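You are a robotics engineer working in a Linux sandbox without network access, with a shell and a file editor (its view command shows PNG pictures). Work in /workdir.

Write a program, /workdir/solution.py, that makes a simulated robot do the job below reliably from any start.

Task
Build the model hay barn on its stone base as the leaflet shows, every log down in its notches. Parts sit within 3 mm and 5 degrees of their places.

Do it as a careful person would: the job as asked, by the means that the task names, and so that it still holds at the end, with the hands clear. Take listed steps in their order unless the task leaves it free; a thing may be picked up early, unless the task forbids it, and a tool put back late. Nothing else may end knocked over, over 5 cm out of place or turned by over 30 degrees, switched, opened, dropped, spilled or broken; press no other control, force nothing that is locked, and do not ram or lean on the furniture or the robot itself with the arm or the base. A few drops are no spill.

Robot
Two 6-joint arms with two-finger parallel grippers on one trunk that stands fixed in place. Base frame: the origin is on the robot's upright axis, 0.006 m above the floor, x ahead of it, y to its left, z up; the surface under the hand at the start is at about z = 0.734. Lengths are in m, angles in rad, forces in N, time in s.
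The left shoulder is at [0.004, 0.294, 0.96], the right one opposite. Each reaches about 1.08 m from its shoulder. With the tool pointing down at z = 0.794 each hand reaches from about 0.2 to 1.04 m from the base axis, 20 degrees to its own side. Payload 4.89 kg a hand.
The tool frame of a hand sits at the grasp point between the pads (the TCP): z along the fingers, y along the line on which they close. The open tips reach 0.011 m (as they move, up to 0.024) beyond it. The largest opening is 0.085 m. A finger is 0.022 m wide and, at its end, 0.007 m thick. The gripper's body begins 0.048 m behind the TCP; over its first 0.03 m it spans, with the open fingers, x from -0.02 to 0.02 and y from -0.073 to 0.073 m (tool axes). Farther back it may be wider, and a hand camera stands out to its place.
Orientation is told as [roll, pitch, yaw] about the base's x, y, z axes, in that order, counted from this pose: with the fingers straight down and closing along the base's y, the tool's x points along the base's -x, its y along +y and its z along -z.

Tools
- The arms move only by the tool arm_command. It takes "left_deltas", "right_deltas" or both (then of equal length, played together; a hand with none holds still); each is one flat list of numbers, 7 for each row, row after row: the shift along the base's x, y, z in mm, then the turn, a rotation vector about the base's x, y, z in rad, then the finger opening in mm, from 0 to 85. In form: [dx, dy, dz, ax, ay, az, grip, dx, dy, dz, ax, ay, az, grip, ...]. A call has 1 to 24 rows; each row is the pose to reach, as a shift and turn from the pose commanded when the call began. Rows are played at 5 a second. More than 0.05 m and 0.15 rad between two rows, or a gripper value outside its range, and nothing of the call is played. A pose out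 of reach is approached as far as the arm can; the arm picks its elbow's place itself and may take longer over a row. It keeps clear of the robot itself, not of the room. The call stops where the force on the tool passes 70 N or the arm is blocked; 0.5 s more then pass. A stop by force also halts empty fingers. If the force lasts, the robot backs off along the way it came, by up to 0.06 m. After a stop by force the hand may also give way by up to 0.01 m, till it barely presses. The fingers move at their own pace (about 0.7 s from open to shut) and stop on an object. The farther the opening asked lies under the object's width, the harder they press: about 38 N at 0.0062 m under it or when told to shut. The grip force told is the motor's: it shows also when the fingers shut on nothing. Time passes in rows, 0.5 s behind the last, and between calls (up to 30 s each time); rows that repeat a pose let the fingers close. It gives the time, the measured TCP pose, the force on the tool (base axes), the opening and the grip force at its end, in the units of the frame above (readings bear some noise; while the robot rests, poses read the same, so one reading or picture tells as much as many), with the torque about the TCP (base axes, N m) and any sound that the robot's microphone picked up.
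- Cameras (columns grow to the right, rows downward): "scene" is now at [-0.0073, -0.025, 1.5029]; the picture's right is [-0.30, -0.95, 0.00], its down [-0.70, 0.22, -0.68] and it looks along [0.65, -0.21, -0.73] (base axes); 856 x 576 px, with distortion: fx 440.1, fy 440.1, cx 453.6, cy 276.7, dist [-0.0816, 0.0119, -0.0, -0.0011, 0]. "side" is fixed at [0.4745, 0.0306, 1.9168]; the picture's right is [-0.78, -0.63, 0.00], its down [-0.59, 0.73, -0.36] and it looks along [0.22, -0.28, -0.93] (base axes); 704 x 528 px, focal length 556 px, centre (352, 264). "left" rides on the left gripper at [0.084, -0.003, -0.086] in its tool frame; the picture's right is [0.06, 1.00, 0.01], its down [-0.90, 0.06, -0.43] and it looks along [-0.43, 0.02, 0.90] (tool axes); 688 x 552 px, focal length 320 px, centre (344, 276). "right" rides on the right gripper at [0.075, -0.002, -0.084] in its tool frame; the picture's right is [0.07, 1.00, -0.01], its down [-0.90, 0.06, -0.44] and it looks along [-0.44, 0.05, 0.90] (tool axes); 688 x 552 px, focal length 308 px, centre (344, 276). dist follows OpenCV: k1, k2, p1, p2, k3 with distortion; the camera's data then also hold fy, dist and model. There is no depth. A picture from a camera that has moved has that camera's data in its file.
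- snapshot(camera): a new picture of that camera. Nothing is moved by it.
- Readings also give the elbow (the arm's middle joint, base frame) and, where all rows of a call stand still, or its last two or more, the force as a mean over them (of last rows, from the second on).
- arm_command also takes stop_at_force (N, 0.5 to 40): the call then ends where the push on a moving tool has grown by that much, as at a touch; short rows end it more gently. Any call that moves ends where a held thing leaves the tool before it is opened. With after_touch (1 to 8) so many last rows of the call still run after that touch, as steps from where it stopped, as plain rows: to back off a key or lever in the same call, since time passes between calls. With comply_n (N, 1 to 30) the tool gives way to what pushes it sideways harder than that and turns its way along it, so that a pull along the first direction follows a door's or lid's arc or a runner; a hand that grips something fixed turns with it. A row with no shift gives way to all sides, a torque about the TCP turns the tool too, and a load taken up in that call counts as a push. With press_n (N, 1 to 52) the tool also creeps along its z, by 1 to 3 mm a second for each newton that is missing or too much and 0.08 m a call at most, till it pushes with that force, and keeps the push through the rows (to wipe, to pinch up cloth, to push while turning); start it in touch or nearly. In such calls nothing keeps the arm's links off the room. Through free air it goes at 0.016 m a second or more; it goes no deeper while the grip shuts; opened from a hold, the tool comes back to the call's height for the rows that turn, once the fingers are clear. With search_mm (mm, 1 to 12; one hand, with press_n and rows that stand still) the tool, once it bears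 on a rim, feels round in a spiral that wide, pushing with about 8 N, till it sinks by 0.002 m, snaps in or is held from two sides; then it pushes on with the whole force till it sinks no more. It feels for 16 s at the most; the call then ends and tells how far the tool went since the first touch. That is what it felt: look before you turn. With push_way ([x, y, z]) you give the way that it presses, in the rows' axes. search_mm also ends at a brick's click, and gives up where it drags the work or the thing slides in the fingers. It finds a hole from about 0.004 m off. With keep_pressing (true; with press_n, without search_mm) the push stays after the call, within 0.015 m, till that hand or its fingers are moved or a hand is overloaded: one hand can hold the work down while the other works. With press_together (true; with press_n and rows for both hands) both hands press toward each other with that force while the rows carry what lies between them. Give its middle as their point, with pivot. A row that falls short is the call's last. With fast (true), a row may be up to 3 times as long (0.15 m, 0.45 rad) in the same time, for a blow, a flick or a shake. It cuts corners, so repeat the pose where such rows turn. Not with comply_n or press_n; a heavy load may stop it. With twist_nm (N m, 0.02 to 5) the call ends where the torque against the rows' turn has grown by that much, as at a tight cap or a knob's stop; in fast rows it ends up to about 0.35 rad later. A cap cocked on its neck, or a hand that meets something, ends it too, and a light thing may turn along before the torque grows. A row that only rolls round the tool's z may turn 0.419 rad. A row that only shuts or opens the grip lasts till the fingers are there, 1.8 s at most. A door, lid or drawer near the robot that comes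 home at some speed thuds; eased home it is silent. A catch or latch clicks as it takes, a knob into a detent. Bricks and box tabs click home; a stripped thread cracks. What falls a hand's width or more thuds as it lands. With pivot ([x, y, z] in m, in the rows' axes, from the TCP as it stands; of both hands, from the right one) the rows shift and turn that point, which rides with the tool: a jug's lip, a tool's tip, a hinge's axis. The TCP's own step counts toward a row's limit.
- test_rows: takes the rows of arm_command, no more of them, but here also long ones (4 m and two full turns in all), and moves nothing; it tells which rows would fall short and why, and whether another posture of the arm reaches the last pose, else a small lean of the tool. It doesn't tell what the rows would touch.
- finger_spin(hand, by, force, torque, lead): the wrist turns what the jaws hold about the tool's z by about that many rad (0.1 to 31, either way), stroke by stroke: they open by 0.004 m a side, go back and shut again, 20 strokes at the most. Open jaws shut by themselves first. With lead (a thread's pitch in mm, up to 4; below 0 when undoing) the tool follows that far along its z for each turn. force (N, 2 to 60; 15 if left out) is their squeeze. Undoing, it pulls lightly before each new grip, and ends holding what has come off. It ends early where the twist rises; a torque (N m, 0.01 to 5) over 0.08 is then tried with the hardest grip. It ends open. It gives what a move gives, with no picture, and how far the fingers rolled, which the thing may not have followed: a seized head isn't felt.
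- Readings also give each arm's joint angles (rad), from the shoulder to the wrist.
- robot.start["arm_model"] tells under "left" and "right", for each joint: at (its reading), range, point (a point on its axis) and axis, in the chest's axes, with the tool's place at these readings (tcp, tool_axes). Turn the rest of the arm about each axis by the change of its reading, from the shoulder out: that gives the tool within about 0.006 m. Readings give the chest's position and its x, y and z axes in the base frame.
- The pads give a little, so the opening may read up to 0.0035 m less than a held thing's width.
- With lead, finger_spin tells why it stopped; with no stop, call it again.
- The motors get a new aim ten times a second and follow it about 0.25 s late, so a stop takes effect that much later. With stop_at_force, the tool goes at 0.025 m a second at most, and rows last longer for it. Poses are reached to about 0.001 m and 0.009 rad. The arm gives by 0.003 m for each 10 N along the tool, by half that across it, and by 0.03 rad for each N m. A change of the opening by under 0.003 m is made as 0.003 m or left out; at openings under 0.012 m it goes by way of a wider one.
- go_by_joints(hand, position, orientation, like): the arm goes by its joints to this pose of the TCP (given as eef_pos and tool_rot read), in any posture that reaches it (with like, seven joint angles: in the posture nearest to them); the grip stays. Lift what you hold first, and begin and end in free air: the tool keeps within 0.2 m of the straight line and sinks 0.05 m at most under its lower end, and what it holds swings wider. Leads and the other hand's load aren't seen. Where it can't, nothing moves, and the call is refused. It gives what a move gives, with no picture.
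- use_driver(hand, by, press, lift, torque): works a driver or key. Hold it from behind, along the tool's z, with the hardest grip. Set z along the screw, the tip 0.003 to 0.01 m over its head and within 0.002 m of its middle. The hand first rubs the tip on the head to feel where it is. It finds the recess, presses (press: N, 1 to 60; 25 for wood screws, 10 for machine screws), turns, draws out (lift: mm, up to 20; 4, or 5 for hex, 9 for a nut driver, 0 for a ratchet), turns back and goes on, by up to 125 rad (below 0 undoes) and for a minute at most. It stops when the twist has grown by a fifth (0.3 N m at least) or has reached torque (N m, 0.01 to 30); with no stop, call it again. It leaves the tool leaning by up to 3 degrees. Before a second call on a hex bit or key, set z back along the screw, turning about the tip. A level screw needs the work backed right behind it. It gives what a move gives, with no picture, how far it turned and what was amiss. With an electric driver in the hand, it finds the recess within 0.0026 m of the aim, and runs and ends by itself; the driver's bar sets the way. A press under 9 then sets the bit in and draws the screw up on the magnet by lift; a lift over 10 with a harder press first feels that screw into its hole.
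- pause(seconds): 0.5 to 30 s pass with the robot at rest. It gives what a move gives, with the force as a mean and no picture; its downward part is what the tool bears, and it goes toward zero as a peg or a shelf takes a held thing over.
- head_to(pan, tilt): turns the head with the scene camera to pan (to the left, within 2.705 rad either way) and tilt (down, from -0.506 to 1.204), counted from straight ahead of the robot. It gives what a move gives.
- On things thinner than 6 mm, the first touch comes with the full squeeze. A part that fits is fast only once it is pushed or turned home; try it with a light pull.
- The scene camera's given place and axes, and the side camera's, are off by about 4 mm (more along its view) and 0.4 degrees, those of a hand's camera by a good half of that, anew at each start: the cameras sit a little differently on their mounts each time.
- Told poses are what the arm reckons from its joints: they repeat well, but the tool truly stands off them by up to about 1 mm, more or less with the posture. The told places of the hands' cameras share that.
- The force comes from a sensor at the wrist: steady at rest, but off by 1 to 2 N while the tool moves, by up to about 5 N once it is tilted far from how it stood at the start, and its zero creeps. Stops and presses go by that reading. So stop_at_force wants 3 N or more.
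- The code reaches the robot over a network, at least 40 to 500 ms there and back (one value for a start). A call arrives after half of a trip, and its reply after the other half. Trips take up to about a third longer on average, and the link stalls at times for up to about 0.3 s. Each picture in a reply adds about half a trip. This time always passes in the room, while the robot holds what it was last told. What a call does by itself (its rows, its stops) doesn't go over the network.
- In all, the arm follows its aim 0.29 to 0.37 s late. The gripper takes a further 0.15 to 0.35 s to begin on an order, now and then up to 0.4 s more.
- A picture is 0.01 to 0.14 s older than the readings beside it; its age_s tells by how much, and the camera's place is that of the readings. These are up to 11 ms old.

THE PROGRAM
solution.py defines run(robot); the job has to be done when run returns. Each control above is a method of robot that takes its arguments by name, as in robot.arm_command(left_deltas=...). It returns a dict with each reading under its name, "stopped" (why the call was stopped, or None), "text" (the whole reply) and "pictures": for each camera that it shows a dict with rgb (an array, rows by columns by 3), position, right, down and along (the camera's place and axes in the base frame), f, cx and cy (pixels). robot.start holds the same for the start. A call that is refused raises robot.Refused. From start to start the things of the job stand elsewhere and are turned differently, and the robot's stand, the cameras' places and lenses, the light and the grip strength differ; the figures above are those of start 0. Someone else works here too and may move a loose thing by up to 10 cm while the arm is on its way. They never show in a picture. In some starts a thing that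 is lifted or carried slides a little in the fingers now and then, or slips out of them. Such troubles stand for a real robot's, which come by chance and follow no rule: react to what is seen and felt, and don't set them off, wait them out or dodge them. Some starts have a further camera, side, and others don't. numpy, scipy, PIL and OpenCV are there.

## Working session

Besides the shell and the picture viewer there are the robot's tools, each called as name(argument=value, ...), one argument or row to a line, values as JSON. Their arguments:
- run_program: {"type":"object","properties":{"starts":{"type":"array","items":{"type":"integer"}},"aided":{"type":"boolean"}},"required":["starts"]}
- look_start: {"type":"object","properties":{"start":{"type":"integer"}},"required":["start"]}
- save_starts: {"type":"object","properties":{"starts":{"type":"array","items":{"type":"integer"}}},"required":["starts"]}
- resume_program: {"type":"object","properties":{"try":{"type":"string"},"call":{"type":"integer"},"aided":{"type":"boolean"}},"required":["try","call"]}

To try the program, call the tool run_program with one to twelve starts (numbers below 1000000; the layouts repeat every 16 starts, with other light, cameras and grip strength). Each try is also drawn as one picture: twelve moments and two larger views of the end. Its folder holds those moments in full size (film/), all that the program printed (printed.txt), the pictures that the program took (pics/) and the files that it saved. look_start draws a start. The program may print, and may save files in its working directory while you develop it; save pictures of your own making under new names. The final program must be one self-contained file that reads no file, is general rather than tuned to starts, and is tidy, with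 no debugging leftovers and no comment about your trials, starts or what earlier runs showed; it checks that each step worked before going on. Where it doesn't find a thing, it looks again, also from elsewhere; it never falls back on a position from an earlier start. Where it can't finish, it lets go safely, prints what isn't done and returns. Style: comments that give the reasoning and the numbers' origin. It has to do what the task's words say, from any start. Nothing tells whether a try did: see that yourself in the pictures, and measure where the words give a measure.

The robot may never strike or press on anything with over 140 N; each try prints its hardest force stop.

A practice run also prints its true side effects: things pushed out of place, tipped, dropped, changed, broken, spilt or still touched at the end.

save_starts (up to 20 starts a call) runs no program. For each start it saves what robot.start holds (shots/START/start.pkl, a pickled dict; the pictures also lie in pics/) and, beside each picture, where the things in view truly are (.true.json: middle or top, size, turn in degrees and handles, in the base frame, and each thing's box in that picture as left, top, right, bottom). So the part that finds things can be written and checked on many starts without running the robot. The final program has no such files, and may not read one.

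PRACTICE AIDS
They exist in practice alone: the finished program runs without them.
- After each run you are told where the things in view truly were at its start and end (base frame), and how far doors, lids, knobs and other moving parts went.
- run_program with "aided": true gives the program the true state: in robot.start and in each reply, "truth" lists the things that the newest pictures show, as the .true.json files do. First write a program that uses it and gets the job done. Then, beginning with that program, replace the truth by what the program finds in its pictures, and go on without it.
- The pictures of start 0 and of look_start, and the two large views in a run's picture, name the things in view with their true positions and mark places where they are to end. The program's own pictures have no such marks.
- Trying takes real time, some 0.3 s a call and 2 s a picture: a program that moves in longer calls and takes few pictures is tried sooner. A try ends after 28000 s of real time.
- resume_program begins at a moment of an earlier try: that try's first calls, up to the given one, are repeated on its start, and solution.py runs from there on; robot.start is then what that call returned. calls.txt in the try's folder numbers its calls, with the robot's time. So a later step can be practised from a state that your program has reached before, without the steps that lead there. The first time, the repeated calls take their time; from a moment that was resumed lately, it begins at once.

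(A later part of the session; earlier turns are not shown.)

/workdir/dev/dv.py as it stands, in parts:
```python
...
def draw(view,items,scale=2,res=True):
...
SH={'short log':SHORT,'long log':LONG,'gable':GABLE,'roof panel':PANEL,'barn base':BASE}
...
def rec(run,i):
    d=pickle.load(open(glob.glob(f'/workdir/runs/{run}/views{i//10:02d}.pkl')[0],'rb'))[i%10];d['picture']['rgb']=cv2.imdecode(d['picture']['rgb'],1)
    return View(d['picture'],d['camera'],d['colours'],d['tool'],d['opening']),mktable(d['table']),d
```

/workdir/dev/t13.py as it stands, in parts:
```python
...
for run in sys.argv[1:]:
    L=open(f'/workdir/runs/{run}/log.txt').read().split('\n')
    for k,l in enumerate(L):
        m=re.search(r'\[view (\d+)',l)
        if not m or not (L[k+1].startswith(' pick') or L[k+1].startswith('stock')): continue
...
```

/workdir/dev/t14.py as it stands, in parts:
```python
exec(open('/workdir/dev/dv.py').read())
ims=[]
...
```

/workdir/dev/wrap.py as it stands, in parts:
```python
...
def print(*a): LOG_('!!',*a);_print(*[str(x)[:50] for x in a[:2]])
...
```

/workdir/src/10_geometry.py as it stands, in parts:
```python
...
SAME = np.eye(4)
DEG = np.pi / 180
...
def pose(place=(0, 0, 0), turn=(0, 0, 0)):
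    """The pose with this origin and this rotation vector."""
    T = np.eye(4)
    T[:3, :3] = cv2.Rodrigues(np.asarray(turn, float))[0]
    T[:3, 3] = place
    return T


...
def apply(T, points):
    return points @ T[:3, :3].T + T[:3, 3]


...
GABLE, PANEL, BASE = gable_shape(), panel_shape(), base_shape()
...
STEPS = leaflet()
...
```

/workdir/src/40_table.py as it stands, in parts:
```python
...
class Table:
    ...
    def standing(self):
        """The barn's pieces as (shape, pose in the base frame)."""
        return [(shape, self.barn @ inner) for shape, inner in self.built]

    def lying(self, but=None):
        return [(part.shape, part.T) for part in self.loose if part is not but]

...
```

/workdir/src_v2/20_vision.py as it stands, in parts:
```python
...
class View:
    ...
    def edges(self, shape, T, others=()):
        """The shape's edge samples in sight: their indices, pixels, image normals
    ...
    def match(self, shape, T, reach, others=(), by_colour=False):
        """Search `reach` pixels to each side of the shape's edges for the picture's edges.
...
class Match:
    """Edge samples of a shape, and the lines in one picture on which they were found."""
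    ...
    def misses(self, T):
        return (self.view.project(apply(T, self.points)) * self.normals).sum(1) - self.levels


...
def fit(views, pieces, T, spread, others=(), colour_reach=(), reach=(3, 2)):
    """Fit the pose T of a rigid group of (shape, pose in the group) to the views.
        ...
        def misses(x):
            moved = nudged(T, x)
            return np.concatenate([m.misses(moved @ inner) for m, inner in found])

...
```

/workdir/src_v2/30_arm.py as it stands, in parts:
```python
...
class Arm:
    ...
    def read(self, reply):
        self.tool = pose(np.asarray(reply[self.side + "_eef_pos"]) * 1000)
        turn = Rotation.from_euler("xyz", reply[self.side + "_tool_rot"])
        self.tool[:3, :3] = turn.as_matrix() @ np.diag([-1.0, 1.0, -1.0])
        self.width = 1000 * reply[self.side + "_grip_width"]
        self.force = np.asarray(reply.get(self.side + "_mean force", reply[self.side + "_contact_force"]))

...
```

View /workdir/v/a.png

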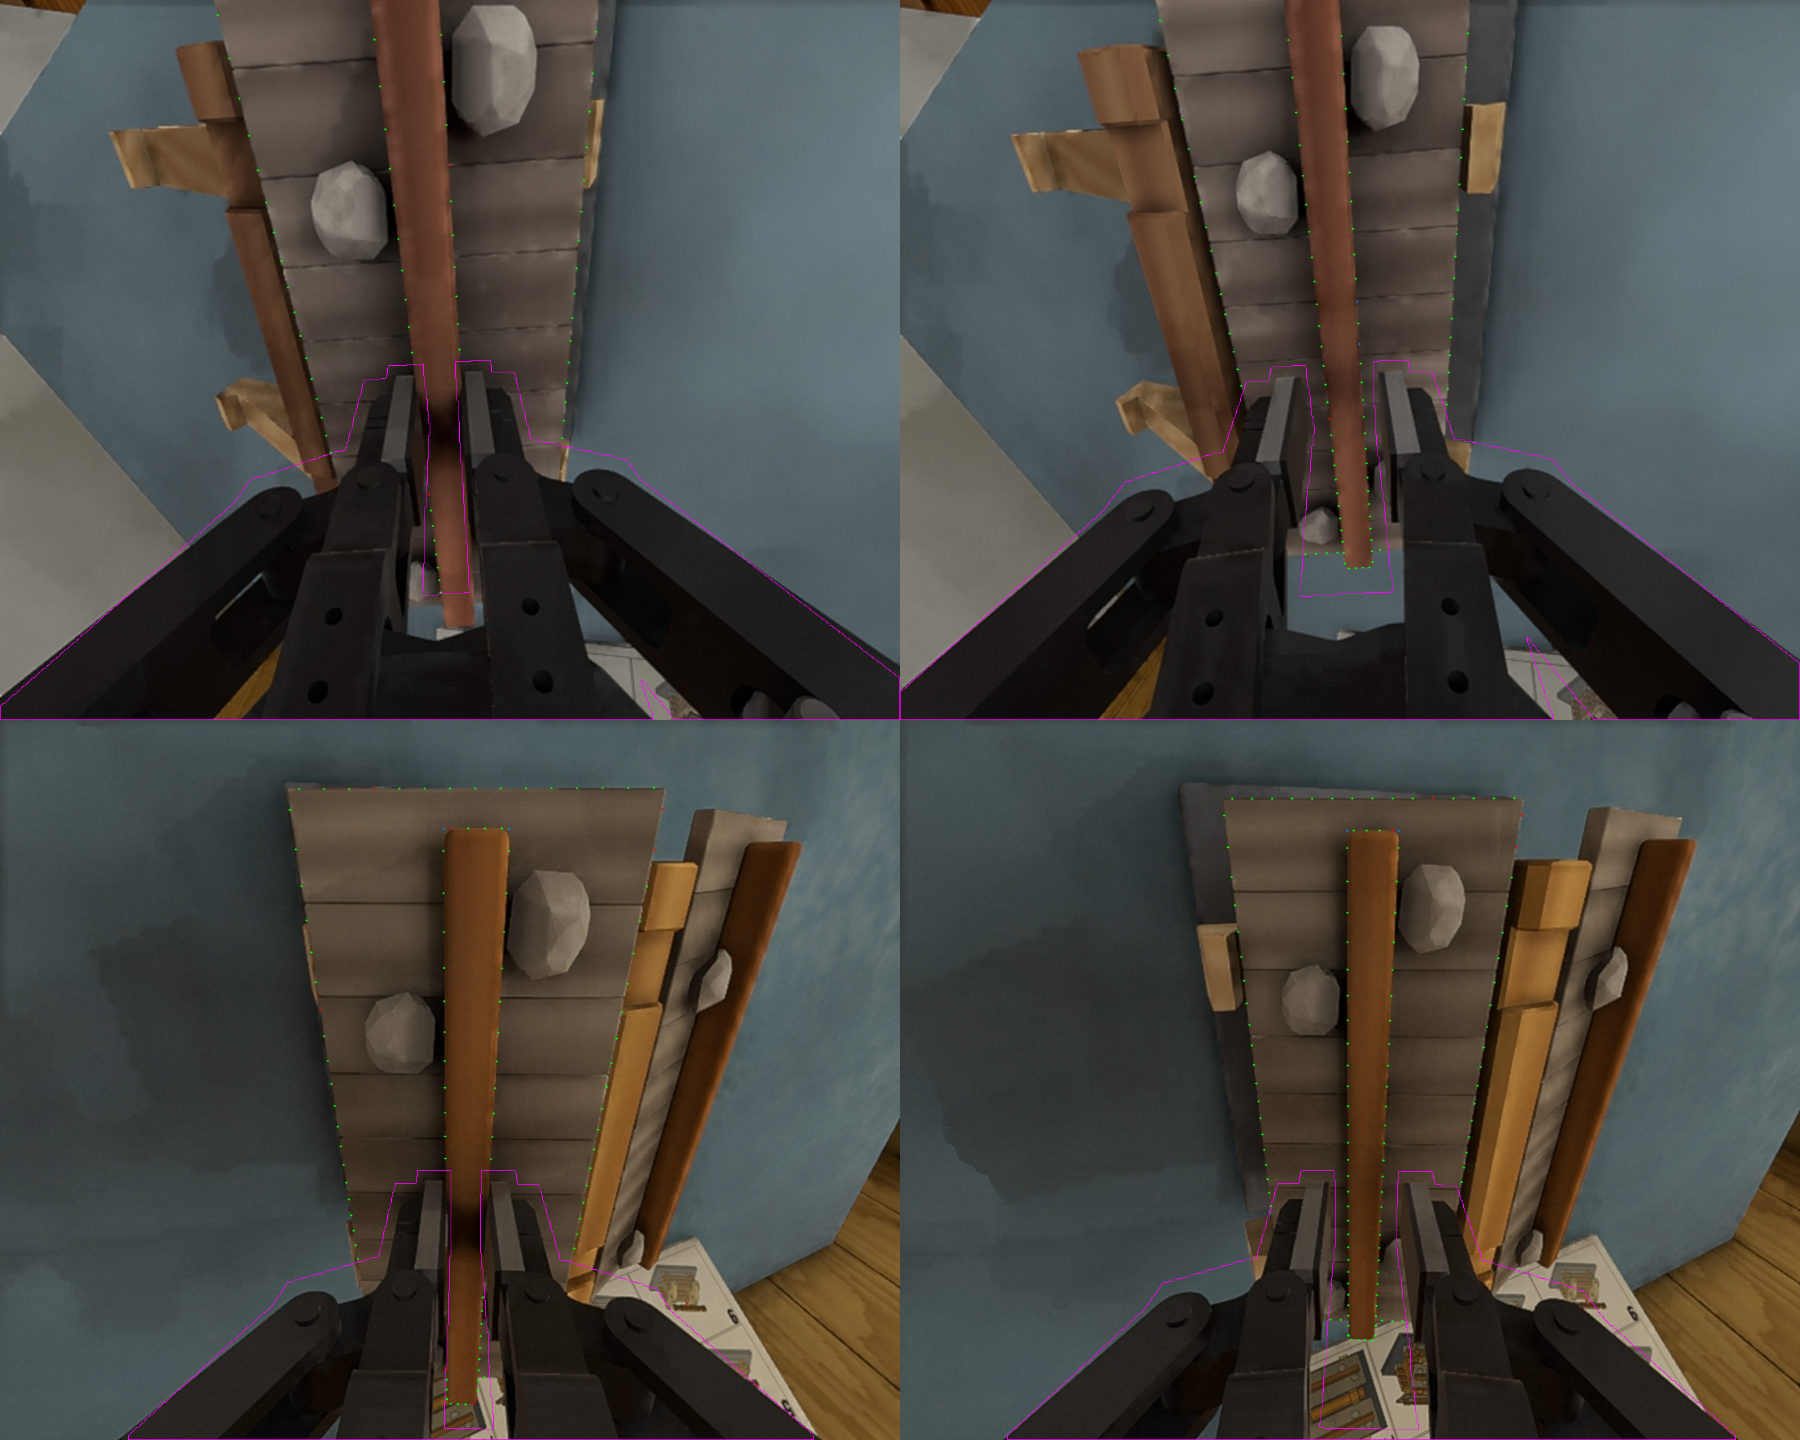

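```bash
cd /workdir && export OMP_NUM_THREADS=1; ls runs/013_start7 runs/013_start7/film | head -40 | tr '\n' ' '; cat > dev/t15.py <<'E'
exec(open('/workdir/dev/dv.py').read())
import re
TR={6:[(710,-114),(710,-114),(705,-48),(657,-120)],7:[(598,-173),(596,-173),(534,-153),(582,-223)],8:[(700,-203),(700,-204),(760,-176),(678,-157)],9:[(641,-212),(640,-211),(658,-147),(589,-197)],10:[(612,61),(612,61),(548,47),(599,113)],11:[(654,-172),(653,-172),(587,-172),(652,-223)],12:[(768,-138),(769,-139),(785,-75),(719,-126)],13:[(656,-274),(656,-274),(590,-268),(652,-325)],14:[(603,-153),(604,-152),(670,-149),(608,-204)]}
ims=[]
for s,tr in TR.items():
    run=f'013_start{s}';i=int(re.findall(r'\[view (\d+)',open(f'/workdir/runs/{run}/log.txt').read())[-1]);v,tb,d=rec(run,i)
    st=tb.standing();B,sb=fit([v],tb.built[:1],tb.barn,(2,2,.5,.001,.001,.01),st[1:],reach=(4,3,2));it=[(BASE,B)]
    print(s,d['side'],'base',(B[:2,3]-tr[0]).round(1),round(sb,2),len(v.edges(BASE,B,st[1:])[0]))
    for k in range(13,18):
        sh,T=st[k];T,sp=fit([v],[(sh,SAME)],T,(2,2,.5,.003,.003,.02),st[:k]+st[k+1:],reach=(4,3,2));it.append((sh,T))
        e=(inv(B)@T-tb.built[k][1])[:3,3];m=apply(T,sh.middle);t=[np.array(x) for x in tr[1:] if norm(m[:2]-x)<8]
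        print('    ',sh.name,e.round(1),round(sp,2),'true',(B[:2,:2].T@(t[0]-tr[0])-apply(tb.built[k][1],sh.middle)[:2]).round(1) if t else '')
    ims.append(cv2.resize(draw(v,it+st[1:13],2),(688,552),interpolation=cv2.INTER_AREA))
cv2.imwrite('v/a.png',np.vstack([np.hstack(ims[i:i+3]) for i in range(0,6,3)]))
E
python dev/t15.py
```

```text
runs/013_start7: calls.txt film film.png log.txt pics printed.txt solution.py views00.pkl views01.pkl views02.pkl views03.pkl views04.pkl views05.pkl views06.pkl views07.pkl views08.pkl views09.pkl views10.pkl  runs/013_start7/film: 00_0s.png 01_24s.png 02_71s.png 03_98s.png 04_127s.png 05_179s.png 06_224s.png 07_321s.png 08_404s.png 09_507s.png 10_705s.png 11_755s.png 6 right base [ 1.7 -0.3] 0.88 57
     gable [0.  2.4 0.4] 0.7 true [ 0.2 -0.4]
     gable [0.6 1.7 0. ] 0.68 true 
     long log [ 0.9 -0.2  0.4] 0.79 true [0. 0.]
     roof panel [ 0.4  2.5 -0.3] 0.57 true 
     roof panel [-1.6  0.8  0.6] 0.85 true [-1.7  1. ]
7 right base [-0.9 -0.1] 0.8 25
     gable [ 0.5 -0.3  0.6] 0.94 true [1.1 0.4]
     gable [0.7 0.  0.2] 0.91 true 
     long log [0.9 0.2 0.1] 0.88 true [1.9 0.6]
     roof panel [ 1.6 -1.3 -1.1] 0.69 true 
     roof panel [-0.7 -0.3 -0.6] 0.69 true [0.  0.2]
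8 right base [ 1.6 -1.8] 0.82 41
     gable [0.4 0.5 0.3] 0.95 true 
     gable [1.  0.9 0.2] 0.87 true [-0.2 -1.1]
     long log [-0.   0.5  0.5] 0.82 true [-0.4 -0.9]
     roof panel [ 0.4  0.1 -0.6] 0.67 true 
     roof panel [-0.2  0.8 -0.1] 0.7 true [-0.3 -1.3]
9 right base [0.7 1.2] 0.97 31
     gable [-0.   0.8  0.3] 0.94 true [1.2 0.6]
     gable [0.2 0.5 0.1] 0.96 true 
     long log [0.5 0.6 0. ] 0.84 true [0.7 1.2]
     roof panel [ 0.2 -1.  -1.4] 0.87 true 
     roof panel [ 0.2  1.8 -1.2] 0.8 true [0.8 1.8]
10 left base [0.5 0.6] 0.96 28
     gable [-0.   1.6  0.2] 0.86 true 
     gable [-0.  -0.3  0.2] 0.98 true [0.5 0.1]
     long log [-0.5  0.5  0.2] 0.89 true [0. 0.]
     roof panel [ 0.5 -0.7 -1.5] 0.81 true 
     roof panel [-1.9  0.9 -1.1] 0.86 true [-1.5  1.3]
11 right base [-0.7  1.7] 0.95 54
     gable [0.1 0.9 0.6] 0.95 true [ 1.  -0.7]
     gable [0.  1.4 0.5] 0.89 true 
     long log [0.9 1.3 0.5] 0.83 true [ 1. -0.]
     roof panel [ 1.3  0.7 -1. ] 0.67 true 
     roof panel [ 1.8  0.8 -0.4] 0.77 true [ 2.6 -1.3]
12 right base [ 0.3 -1. ] 0.95 35
     gable [ 0.8 -0.6  0.2] 0.93 true [-0.7 -0.2]
     gable [ 0.6 -0.4  0.5] 0.81 true 
     long log [ 0.3 -1.   0.1] 0.91 true [-0.7 -1.2]
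     roof panel [-1.  -1.7 -1.1] 0.81 true 
     roof panel [ 0.3 -1.6 -0.2] 0.81 true [-1.  -1.9]
13 right base [-0.  -0.8] 0.94 30
     gable [-0.5 -0.3  0.5] 0.86 true [0.3 0.3]
     gable [-0.6 -1.1  0.3] 0.82 true 
     long log [-0.6 -0.6  0.5] 0.84 true [0. 0.]
     roof panel [ 0.3 -1.5 -0.7] 0.68 true 
     roof panel [-1.1 -1.  -0.1] 0.61 true [-0.8 -1.2]
14 right base [2.  0.5] 0.9 54
     gable [1.5 1.  0.9] 0.93 true [1.1 1. ]
     gable [0.8 0.5 0.5] 0.96 true 
     long log [1.3 0.9 0.5] 0.88 true [1. 1.]
     roof panel [ 1.3  2.  -0.7] 0.66 true 
     roof panel [1.  1.  0.2] 0.59 true [2.7 1.1]
```

View /workdir/v/a.png

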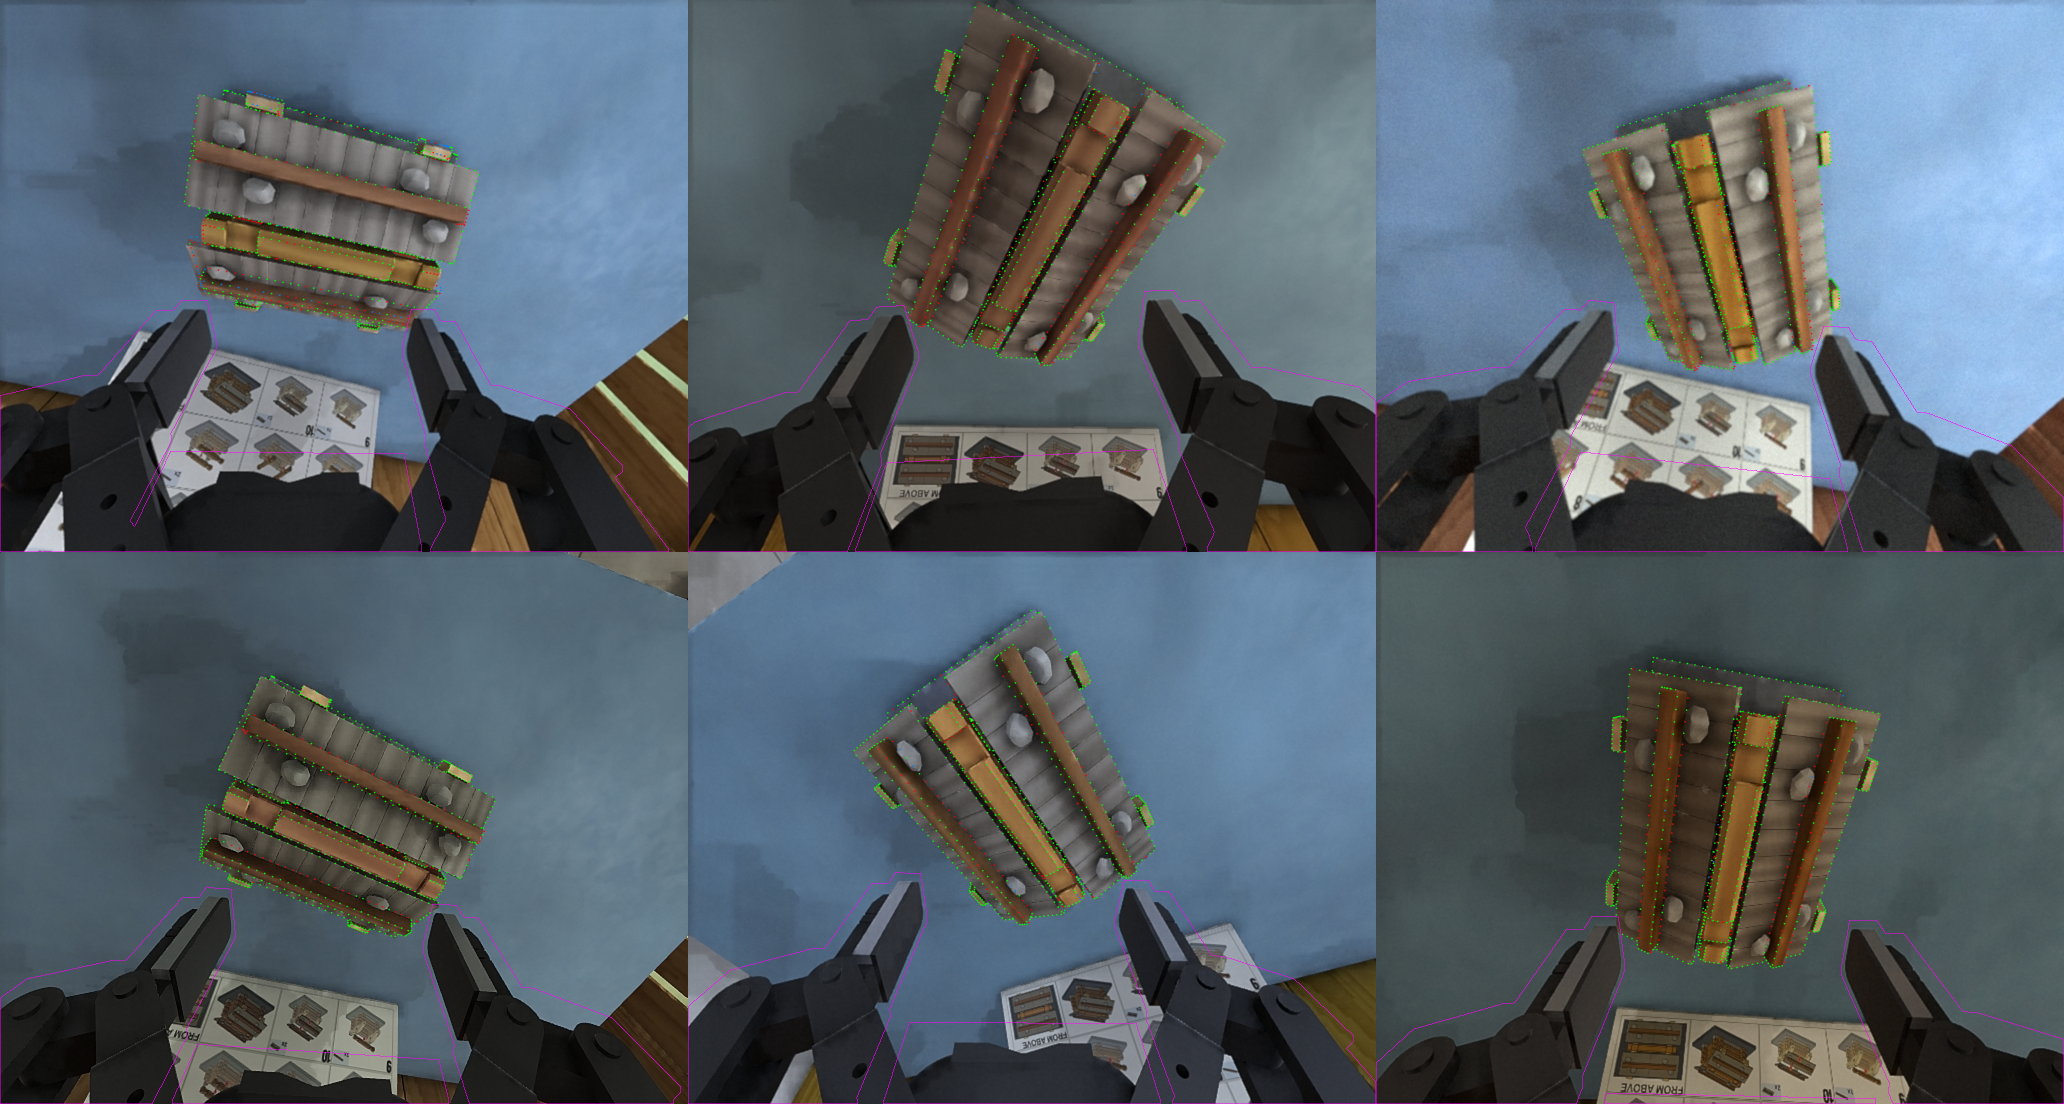

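```bash
cd /workdir && ls v | tr '\n' ' '; ls dev | tr '\n' ' '; ls runs | head -20 | tr '\n' ' '; ls runs/001*/pics runs/002*/pics | head -40 | tr '\n' ' '
```

```text
a.png b.png c.png l.png lay.png m1.png r006_left.png r049_right.png r052_right.png r054_right.png caldata.pkl dv.py ed.py lay lg.sh mklay.py plan.py rect.py show.py slip.py t1.py t10.py t11.py t12.py t13.py t14.py t15.py t2.py t3.py t4.py t5.py t6.py t7.py t8.py t9.py wrap.py x1.py x2.py x_slide.py xlib.py 002_start0 003_start0 005_start16 007_start0 008_start101 008_start108 008_start111 008_start113 009_start0 009_start2 010_start1 010_start12 010_start15 010_start3 010_start4 010_start5 010_start6 010_start9 011_start15 011_start3 runs/002_start0/pics: 000_left.json 000_left.png 000_right.json 000_right.png 000_scene.json 000_scene.png 000_side.json 000_side.png 003_left.json 003_left.png 006_left.json 006_left.png 010_left.json 010_left.png 012_left.json 012_left.png 014_left.json 014_left.png 017_left.json 017_left.png 019_left.json 019_left.png 022_left.json 022_left.png 024_left.json 024_left.png 028_right.json 028_right.png 031_right.json 031_right.png 033_right.json 033_right.png 036_right.json 036_right.png 038_right.json 038_right.png 041_right.json 041_right.png 043_right.json ls: cannot access 'runs/001*/pics': No such file or directory
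```

```bash
cd /workdir && python - <<'E'
import cv2,glob,numpy as np
fs=sorted(glob.glob('runs/002_start0/pics/*t.png'))[2:]+sorted(glob.glob('runs/003_start0/pics/*t.png'))[2:12]
ims=[]
for f in fs:
    im=cv2.resize(cv2.imread(f),(172,138));cv2.putText(im,f[7]+' '+f.split('/')[-1][:5],(2,12),0,.45,(0,255,255),1);ims.append(im)
ims+=[0*ims[0]]*(-len(ims)%8)
cv2.imwrite('v/a.png',np.vstack([np.hstack(ims[i:i+8]) for i in range(0,len(ims),8)]))
E
```

```text
(no output)
```

View /workdir/v/a.png

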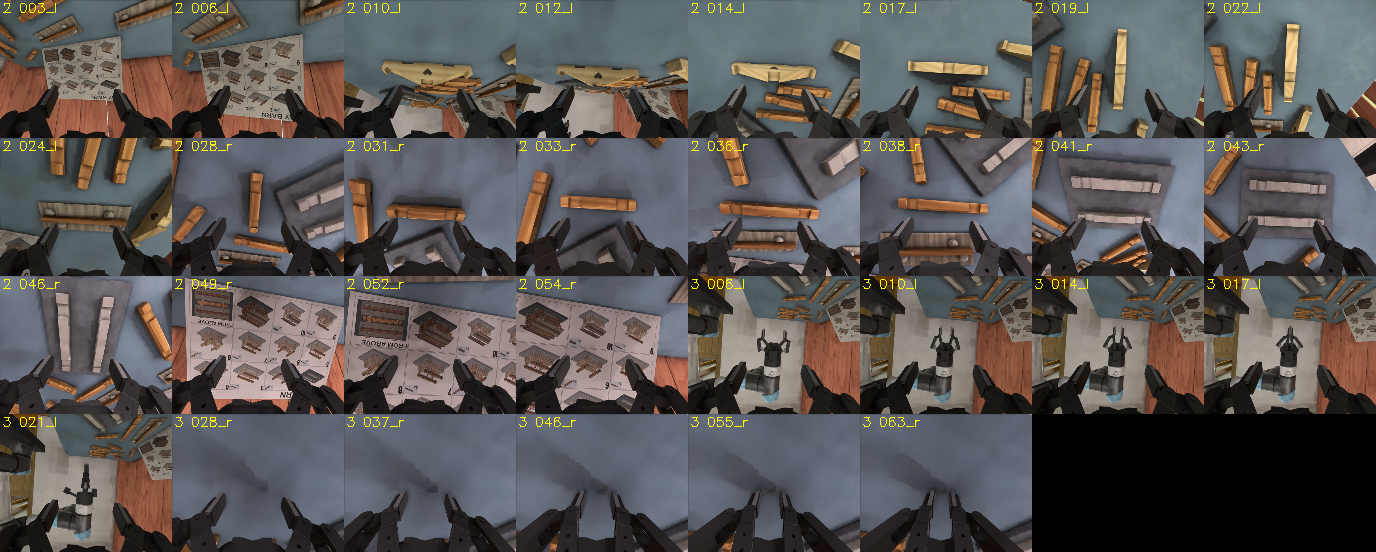

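```bash
cd /workdir && cat runs/002_start0/pics/052_right.json | tr -d '\n ' | cut -c1-400; python - <<'E'
import cv2
im=cv2.imread('runs/002_start0/pics/052_right.png')[:270,:300]
cv2.imwrite('v/a.png',cv2.resize(im,None,fx=4,fy=4,interpolation=cv2.INTER_CUBIC))
E
```

```text
{"position":[0.8712,-0.3017,0.8857],"right":[-0.0701,0.9971,-0.0289],"down":[0.4932,0.0598,0.8679],"along":[0.8671,0.0466,-0.496],"f":308.1,"cx":344.0,"cy":276.0,"age_s":0.089}
```

View /workdir/v/a.png

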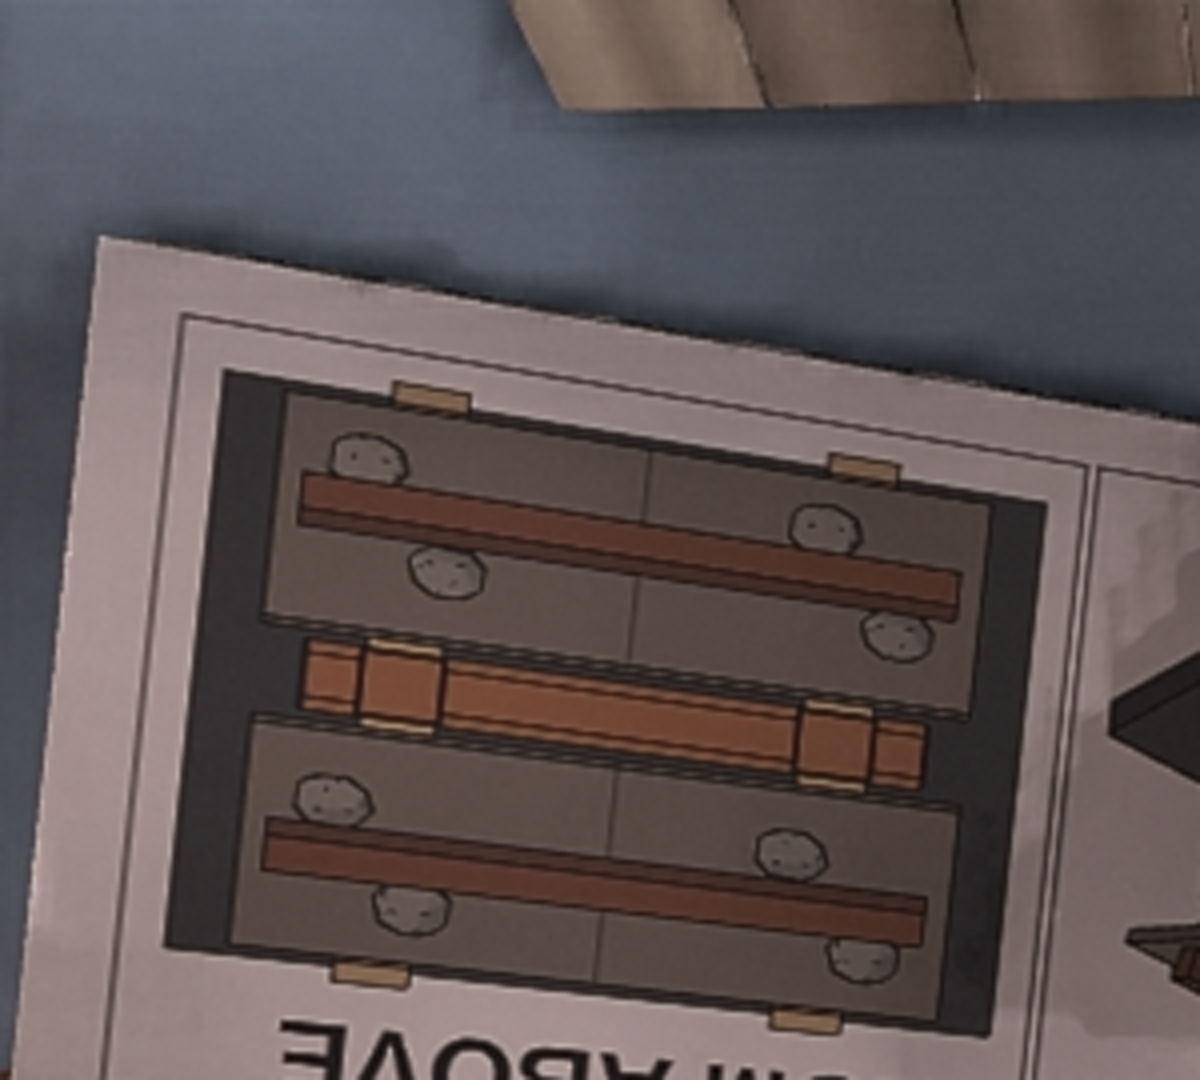

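```bash
cd /workdir && python - <<'E'
exec(open('/workdir/dev/dv.py').read())
im=cv2.imread('v/a.png').astype(np.float32)
src=np.float32([[226,372],[1046,505],[990,1035],[166,945]]);S=10
dst=(np.float32([[-125,-90],[125,-90],[125,90],[-125,90]])+(140,105))*S
w=cv2.warpPerspective(im,cv2.getPerspectiveTransform(src,dst.astype(np.float32)),(2800,2100)).mean(2)
def lines(p,o): 
    d=gaussian_filter1d(np.log(p),4,order=2);k=find_peaks(d,height=.12*d.max())[0];return (k/S-o).round(1)
print('y mid',lines(w[:,1100:1350].mean(1),105));print('y mid',lines(w[:,1450:1700].mean(1),105));print('y gable',lines(w[:,680:800].mean(1),105))
print('x ridge',lines(w[1010:1090].mean(0),140));print('x pole',lines(w[440:520].mean(0),140))
seat=STEPS[-1][1][0]
print('model',apply(seat,np.array([(0,-38,0),(0,-38,6),(0,-6,6),(0,-6,20),(0,6,20),(0,38,6.)]))[:,1])
E
```

```text
y mid [-90.  -87.6 -62.9 -51.7 -46.7 -16.7 -14.  -11.3  -6.9   7.   11.4  14.1  16.8  46.8  51.8  62.9  87.7  90. ]
y mid [-90.  -87.6 -62.9 -51.7 -46.7 -16.7 -14.  -11.3  -6.9   7.   11.3  14.1  16.7  46.7  51.8  63.   87.6  90. ]
y gable [-95.3 -88.9 -87.4 -62.9 -51.8 -46.5 -16.6 -14.3 -10.3  10.4  14.5  16.7  46.7  51.7  63.   87.6  95.3]
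x ridge [-138.8 -125.   -94.9  -78.3  -54.4   53.7   77.7   94.4  124.3  136.9]
x pole [-138.7 -125.  -108.2 -100.4   99.5  107.6  124.   137.1]
model [13.33 15.58 45.25 50.49 61.62 86.04]
```

```bash
cd /workdir && export OMP_NUM_THREADS=1; cat > dev/t16.py <<'E'
exec(open('/workdir/dev/dv.py').read())
import re
from scipy.optimize import least_squares
TR={5:(848,-60,737),6:(710,-114,733),7:(598,-173,750),8:(700,-203,738),9:(641,-212,739),10:(612,61,731),11:(654,-172,743),12:(768,-138,733),13:(656,-274,747),14:(603,-153,739)}
for s in map(int,sys.argv[1:]):
    run=f'013_start{s}';n=min(int(re.findall(r'\[view (\d+)',open(f'/workdir/runs/{run}/log.txt').read())[-1]),70)
    D={'left':[],'right':[]}
    for i in range(n):
        v,tb,d=rec(run,i)
        if v.tool is None or i==0 or norm((v.eye-tb.barn[:3,3])[:2])>330: continue
        oth=tb.standing()[1:]+tb.lying()+([(SH[d['load'][0]],v.tool@d['load'][1])] if d['load'] else [])
        B,sp=fit([v],[(BASE,SAME)],tb.barn,(2,2,1.5,.004,.004,.01),oth,reach=(4,3,2));m=v.match(BASE,B,2,oth)
        if sp>.6 and len(m.weight)>60:
            k=(abs(m.misses(B))<.9)&(m.weight>.1);D[d['side']].append((i,Match(v,m.points[k],m.normals[k],m.levels[k],m.weight[k]),tb.barn))
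    for side,L in D.items():
        if len(L)<3: continue
        B0=L[0][2]
        def res(x,one=None,dx=np.zeros(3)):
            B=pose(dx)@B0@pose(x[:3],Z*x[3]*DEG);C=pose(x[7:10],x[4:7]*DEG)
            return np.concatenate([m.misses(m.view.tool@inv(C)@inv(m.view.tool)@B) for _,m,_ in (L if one is None else [one])])
        out=[]
        for w in ([1e3]*6,[1]*3+[1e3]*3,[1]*6):
            r=least_squares(lambda x:np.r_[res(x),x[4:]*w],np.zeros(10));x=r.x
            dv=np.array([least_squares(lambda d:np.r_[res(x,o,np.r_[d,0]),d],np.zeros(2)).x for o in L])
            out.append(f'px {np.sqrt(np.mean(res(x)**2)):.2f} xy {dv.std(0)} err {((B0@pose(x[:3]))[:3,3]-TR[s]).round(1)} rot {x[4:7]} tr {x[7:].round(1)}')
        print(s,side,len(L),'\n   '+'\n   '.join(out),flush=True)
E
(python dev/t16.py 6 7 8 > /tmp/a.txt 2>&1 &); python dev/t16.py 11 12 14; sleep 8; cat /tmp/a.txt
```

```text
11 left 13 
   px 0.69 xy [0.3  0.22] err [-0.8  0.6 -0.8] rot [-0. -0. -0.] tr [-0.  0. -0.]
   px 0.63 xy [0.24 0.21] err [-0.6  0.7 -0.9] rot [-0.11  0.01 -0.12] tr [-0.  0.  0.]
   px 0.59 xy [0.2  0.18] err [-0.4  0.8 -3.1] rot [-0.04 -0.01 -0.14] tr [0.1 0.4 2.2]
11 right 25 
   px 1.05 xy [0.57 0.26] err [-0.6  0.5  0. ] rot [-0.  0.  0.] tr [0. 0. 0.]
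   px 1.04 xy [0.58 0.26] err [-0.6  0.6  0. ] rot [-0.01  0.01  0.02] tr [0. 0. 0.]
   px 0.92 xy [0.43 0.21] err [-0.6  0.4 -1.9] rot [ 0.1  -0.04  0.11] tr [0.4 0.1 2. ]
12 left 12 
   px 0.86 xy [0.56 0.17] err [-0.2 -0.6 -0.2] rot [ 0. -0. -0.] tr [-0. -0.  0.]
   px 0.61 xy [0.17 0.19] err [ 0.2 -0.6 -0.2] rot [ 0.01 -0.11 -0.25] tr [-0. -0.  0.]
   px 0.55 xy [0.12 0.11] err [ 0.1 -0.9 -1.2] rot [-0.12 -0.08 -0.15] tr [-0.2 -0.5  0.9]
12 right 27 
   px 0.75 xy [0.22 0.25] err [ 0.1 -0.3 -0.6] rot [-0.  0. -0.] tr [-0.  0. -0.]
   px 0.69 xy [0.18 0.15] err [-0.  -0.1 -0.5] rot [-0.13  0.07 -0.06] tr [-0.  0. -0.]
   px 0.68 xy [0.19 0.14] err [ 0.  -0.1 -0.2] rot [-0.1   0.13 -0.06] tr [-0.1  0.1 -0.3]
14 left 7 
   px 0.60 xy [0.2  0.34] err [ 0.5 -0.  -0.2] rot [ 0.  0. -0.] tr [ 0. -0.  0.]
   px 0.48 xy [0.12 0.04] err [ 0.5 -0.1  0. ] rot [ 0.04  0.03 -0.18] tr [ 0. -0.  0.]
   px 0.47 xy [0.11 0.03] err [0.5 0.1 0. ] rot [ 0.01  0.01 -0.19] tr [ 0.2 -0.  -0.1]
14 right 34 
   px 1.11 xy [0.69 0.48] err [ 1.   0.3 -0.1] rot [-0.    0.01  0.  ] tr [0. 0. 0.]
   px 0.74 xy [0.32 0.24] err [0.3 0.  0.3] rot [-0.02  0.48 -0.04] tr [ 0. -0.  0.]
   px 0.69 xy [0.3  0.23] err [ 0.2 -0.2  0.1] rot [-0.08  0.33 -0.08] tr [ 0.5 -0.3  0.1]
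6 left 9 
   px 1.95 xy [0.87 0.84] err [0.2 0.6 1.1] rot [-0. -0. -0.] tr [-0.  0. -0.]
   px 1.74 xy [0.66 0.74] err [1.4 1.  0.3] rot [-0.71  0.27 -0.59] tr [-0.  0. -0.]
   px 1.71 xy [0.65 0.73] err [-2.3 -2.   0.7] rot [-0.68  0.3   1.5 ] tr [-4.2 -3.9 -0.4]
6 right 28 
   px 1.63 xy [1.06 0.52] err [0.6 0.1 1.7] rot [-0.  0. -0.] tr [ 0.  0. -0.]
   px 1.55 xy [0.99 0.46] err [0.2 0.2 1.8] rot [-0.07  0.27 -0.09] tr [-0.  0. -0.]
   px 1.48 xy [0.93 0.43] err [ 0.1  0.4 12.3] rot [ 0.08  0.23 -0.09] tr [  0.2   0.7 -10.6]
7 left 3 
   px 0.47 xy [0.31 0.15] err [-0.9 -0.3  1.1] rot [-0.  0.  0.] tr [ 0.  0. -0.]
   px 0.43 xy [0.06 0.1 ] err [-0.9 -0.2  0.9] rot [-0.05  0.08  0.05] tr [ 0. -0.  0.]
   px 0.42 xy [0.06 0.1 ] err [-0.9 -0.1  0.8] rot [-0.08  0.04  0.04] tr [ 0.2 -0.1  0.2]
7 right 34 
   px 0.82 xy [0.32 0.3 ] err [-0.3 -0.2  0.5] rot [ 0. -0.  0.] tr [-0. -0. -0.]
   px 0.74 xy [0.22 0.26] err [-0.2 -0.1  0.5] rot [-0.01 -0.19  0.05] tr [-0.  0. -0.]
   px 0.70 xy [0.19 0.23] err [-0.1  0.   1.9] rot [ 0.04 -0.14  0.06] tr [-0.2  0.2 -1.5]
8 left 6 
   px 0.49 xy [0.26 0.23] err [ 0.2 -0.6  0.1] rot [0. 0. 0.] tr [ 0. -0. -0.]
   px 0.40 xy [0.13 0.1 ] err [-0.3 -0.7  0.5] rot [0.15 0.06 0.16] tr [0. 0. 0.]
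   px 0.38 xy [0.1  0.04] err [-0.5 -0.5  0.6] rot [ 0.11 -0.06  0.11] tr [ 0.6 -0.1 -0. ]
8 right 35 
   px 0.79 xy [0.32 0.28] err [1.  0.4 0.6] rot [ 0.  0. -0.] tr [0. 0. 0.]
   px 0.72 xy [0.29 0.26] err [0.9 0.3 0.7] rot [ 0.02  0.08 -0.13] tr [-0.  0.  0.]
   px 0.69 xy [0.31 0.22] err [ 1.   0.2 -0.5] rot [ 0.11  0.19 -0.11] tr [-0.3  0.3  1.3]
```

```bash
cd /workdir && export OMP_NUM_THREADS=1; grep -v " gap \|gripped\|stock\|held\| pick" runs/013_start6/log.txt | sed 's/  */ /g' | tr '\n' '~' | sed 's/~ \[view \([0-9]*\) [a-z]*\]/ v\1/g' | tr '~' '\n' | head -62 | cut -c1-120; python - <<'E'
exec(open('/workdir/dev/dv.py').read())
ims=[]
for i in (0,11,12,16):
    v,tb,d=rec('013_start6',i);print({k:x for k,x in v.picture.items() if k in('f','fy','cx','cy','dist','model')})
    oth=tb.standing()[1:]+([(SH[d['load'][0]],v.tool@d['load'][1])] if d['load'] else [])
    B,sp=fit([v],[(BASE,SAME)],tb.barn,(2,2,.5,.001,.001,.01),oth,reach=(4,3,2))
    ims.append(cv2.resize(draw(v,[(BASE,B)]+oth,2),(900,720),interpolation=cv2.INTER_AREA))
cv2.imwrite('v/a.png',np.vstack([np.hstack(ims[i:i+2]) for i in range(0,4,2)]))
E
```

```text
 [view 0 right]
base [ 712.1 -113.3 734.9 -0.1 0. 94.6] 0.89 v1 v2 v3 v4 v5 v6 v7 v8 v9
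short log right (0, 0, 0, 0) [759. 55.] seat 54.5 v10 v11 v12
 base [-0.8 1. -0.3 0. ] 0.75 True lean [ 0. 0. 0. -0.] 0.75
 down [ 0.3 -0. -0.1 -0.2 -0. 0. ] [-0.5 0.9 0.5] v13
 base [0.3 0.3 0. 0. ] 0.73 True lean [-0. -0. 0. 0.] 0.73
 done [-0.6 0.2 0.4 -0.6 0.2 -0.1] 0.86 0.6
short log right (0, 0, 0, 0) [ 954. -382.] seat 79.2 v14 v15 v16
 base [-0.2 -0.1 -0.3 -0. ] 0.78 True lean [-0.2 -0. -0. 0. ] 0.77
 down [ 0.1 -0.1 0.1 0.1 -0.2 -0.1] [-0.4 -0.2 1.2] v17
 base [ 0.1 -0.3 0.3 -0. ] 0.79 True lean [-0.1 -0. -0.1 0. ] 0.76
 done [ 0.4 -0.1 0.6 0.5 -0.1 -0. ] 0.86 0.7
long log right (0, 0, 0, 0) [ 716. -281.] seat 103.8 v18 v19 v20
 base [ 0.9 0.3 -0.3 -0.1] 0.73 True lean [-0.3 -0.1 0.3 0.1] 0.82
 down [ 0.2 -0.5 2.5 -0. -0.2 -0.2] [-0.9 -0.1 -0.3] v21
 push [-0.3 0.3 -0.4 0.3 -0.8 -0.1] [-1.6 -0.3 6.1] v22
 base [-0. -0. -0. 0.1] 0.69 True lean [-0.2 -0.2 0.3 0. ] 0.82
 done [-0.6 -0.2 0.3 0.1 0.1 -0.1] 0.92 0.6
long log left (0, 0, 0, 0) [748. 99.] seat 35.4 v23 v24 v25
 base [0. 0.1 0.1 0. ] 0.69 True lean [-1.8 1.6 -1.4 -0.1] 0.89
 down [-0.6 0. 2.3 -0. 0.4 0.3] [ 0.8 -0.1 -0.7] v26
 push [-0.2 0. 0.1 -0.3 0.3 0.1] [1.2 0.6 6.3] v27
 base [ 0.2 1.8 -0.9 -0.2] 0.61 True lean [-2.2 -0.4 -0.6 0.3] 0.83
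 done [ 0.4 0.7 0.5 -0.1 0.1 0.4] 0.88 1.2
short log right (0, 0, 0, 0) [ 924. -474.] seat 136.5 v28 v29 v30
 base [-1.4 0.4 0.8 0.3] 0.62 True lean [-0.7 -3.1 0.8 -0.1] 0.83
 down [ 0.6 0.5 -0.3 0.2 0. 0.2] [0.2 0. 1.1] v31
 base [ 0.1 -0.1 -0.1 0. ] 0.62 True lean [-0.7 -2.4 0.7 -0.3] 0.88
 done [ 1.2 -0.9 0.7 0.4 0.1 0. ] 0.92 1.2
short log right (0, 0, 0, 0) [ 885. -539.] seat 197.1 v32 v33 v34
 base [ 0.1 -0. 0.2 -0.1] 0.55 True lean [-0.8 -2.3 0.5 -0.3] 0.88
 down [ 0. 0.3 2.8 0.2 -0.1 0.3] [-0.5 0.2 0. ] v35
 push [ 0.3 0.4 -0.1 0.1 -0.2 0.3] [-0.9 -0.4 6.5] v36
 base [ 0.2 -0.2 0.7 0. ] 0.63 True lean [-0.6 -2.2 0.2 -0.5] 0.88
 done [-3.1 0.6 0.3 -0.5 0.3 -0.2] 0.91 3.1
!! the short log is 3.1 mm off its place
short log right (0, 0, 0, 0) [707. -49.] seat 224.6 v37 v38 v39
 base [-0.3 0.6 0.3 0. ] 0.67 True lean [-0.6 -2.6 -0. -0.5] 0.88
 down [ 0.3 -0. -0.3 0.1 0. 0.2] [-0.8 0.2 1. ] v40
 base [-0.1 -0.2 0.6 -0. ] 0.57 True lean [-0.3 -2. -0.3 -0. ] 0.89
 done [ 1. -0.3 0.6 -0.4 -0. -0.1] 0.88 1.0
long log right (0, 0, 0, 0) [ 722. -329.] seat 245.6 v41 v42 v43
 base [ 1.2 -2.2 -0.4 -0.3] 0.7 True lean [-0.9 1. 0.3 0.3] 0.85
 down [-0.1 0.2 -1.2 -0.1 0.4 -0.1] [-0.7 0.1 2.1] v44
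 base [ 0.1 -0.4 -0.2 0.1] 0.77 True lean [-0.3 0.9 0.7 0.1] 0.77
 done [ 0.2 0.1 -0.1 0.1 0. 0. ] 0.95 0.2
long log left (0, 0, 0, 0) [832. 143.] seat 171.2 v45 v46 v47
 base [ 0.5 1.7 -0.3 0.1] 0.81 True lean [-2. -0.1 -0.8 -0.1] 0.87
 down [ 0.3 -0.1 0. -0.3 -0. 0.2] [ 0.8 -0.4 0.6] v48
 base [-0.1 -0. -0.1 -0. ] 0.78 True lean [-0.9 0.1 -0.8 0.2] 0.89
 done [ 0.1 -0.2 0.3 -0.2 0.2 0.1] 0.92 0.6
short log right (0, 0, 0, 0) [ 611. -573.] seat 277.7 v49 v50 v51
 base [-1.2 0.2 0.6 0.1] 0.56 True lean [ 0.8 -2.4 0.2 0. ] 0.81
 down [-0.3 0.4 -0.2 -0.2 -0.3 0.2] [-0.1 0.1 0.6] v52
 base [-1.4 -0.2 0.6 0.1] 0.52 True lean [ 1. -2. 0.3 0.1] 0.78
 done [-0.1 0.3 0.2 0.5 -0.3 0.1] 0.92 0.5
short log right (0, 60, 0, 0) [ 624. -444.] table 333.4 v53 v54 v55
 put [ 631.3 -349.8 734.9 0. 0. -9.1] [ 0. -0.1 0.1 0.2 0.2 0.2] [-0.5 0.8 0.8] v56
short log right (0, 0, 0, 0) [ 632. -350.] seat 358.4 v57 v58 v59
 base [-1.3 0. 0.8 0.1] 0.58 True lean [ 1.4 -2.1 0.2 0. ] 0.9
 down [ 0.4 0.2 2.7 0.2 0.3 -0.2] [ 0.1 0.5 -0.2] v60
 push [ 0.3 0.3 -0.6 0.3 0.1 -0.2] [-0.1 0.7 6.7] v61
{'f': 277.8, 'cx': 344.0, 'cy': 276.0}
{'f': 277.8, 'cx': 344.0, 'cy': 276.0}
{'f': 277.8, 'cx': 344.0, 'cy': 276.0}
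{'f': 277.8, 'cx': 344.0, 'cy': 276.0}
```

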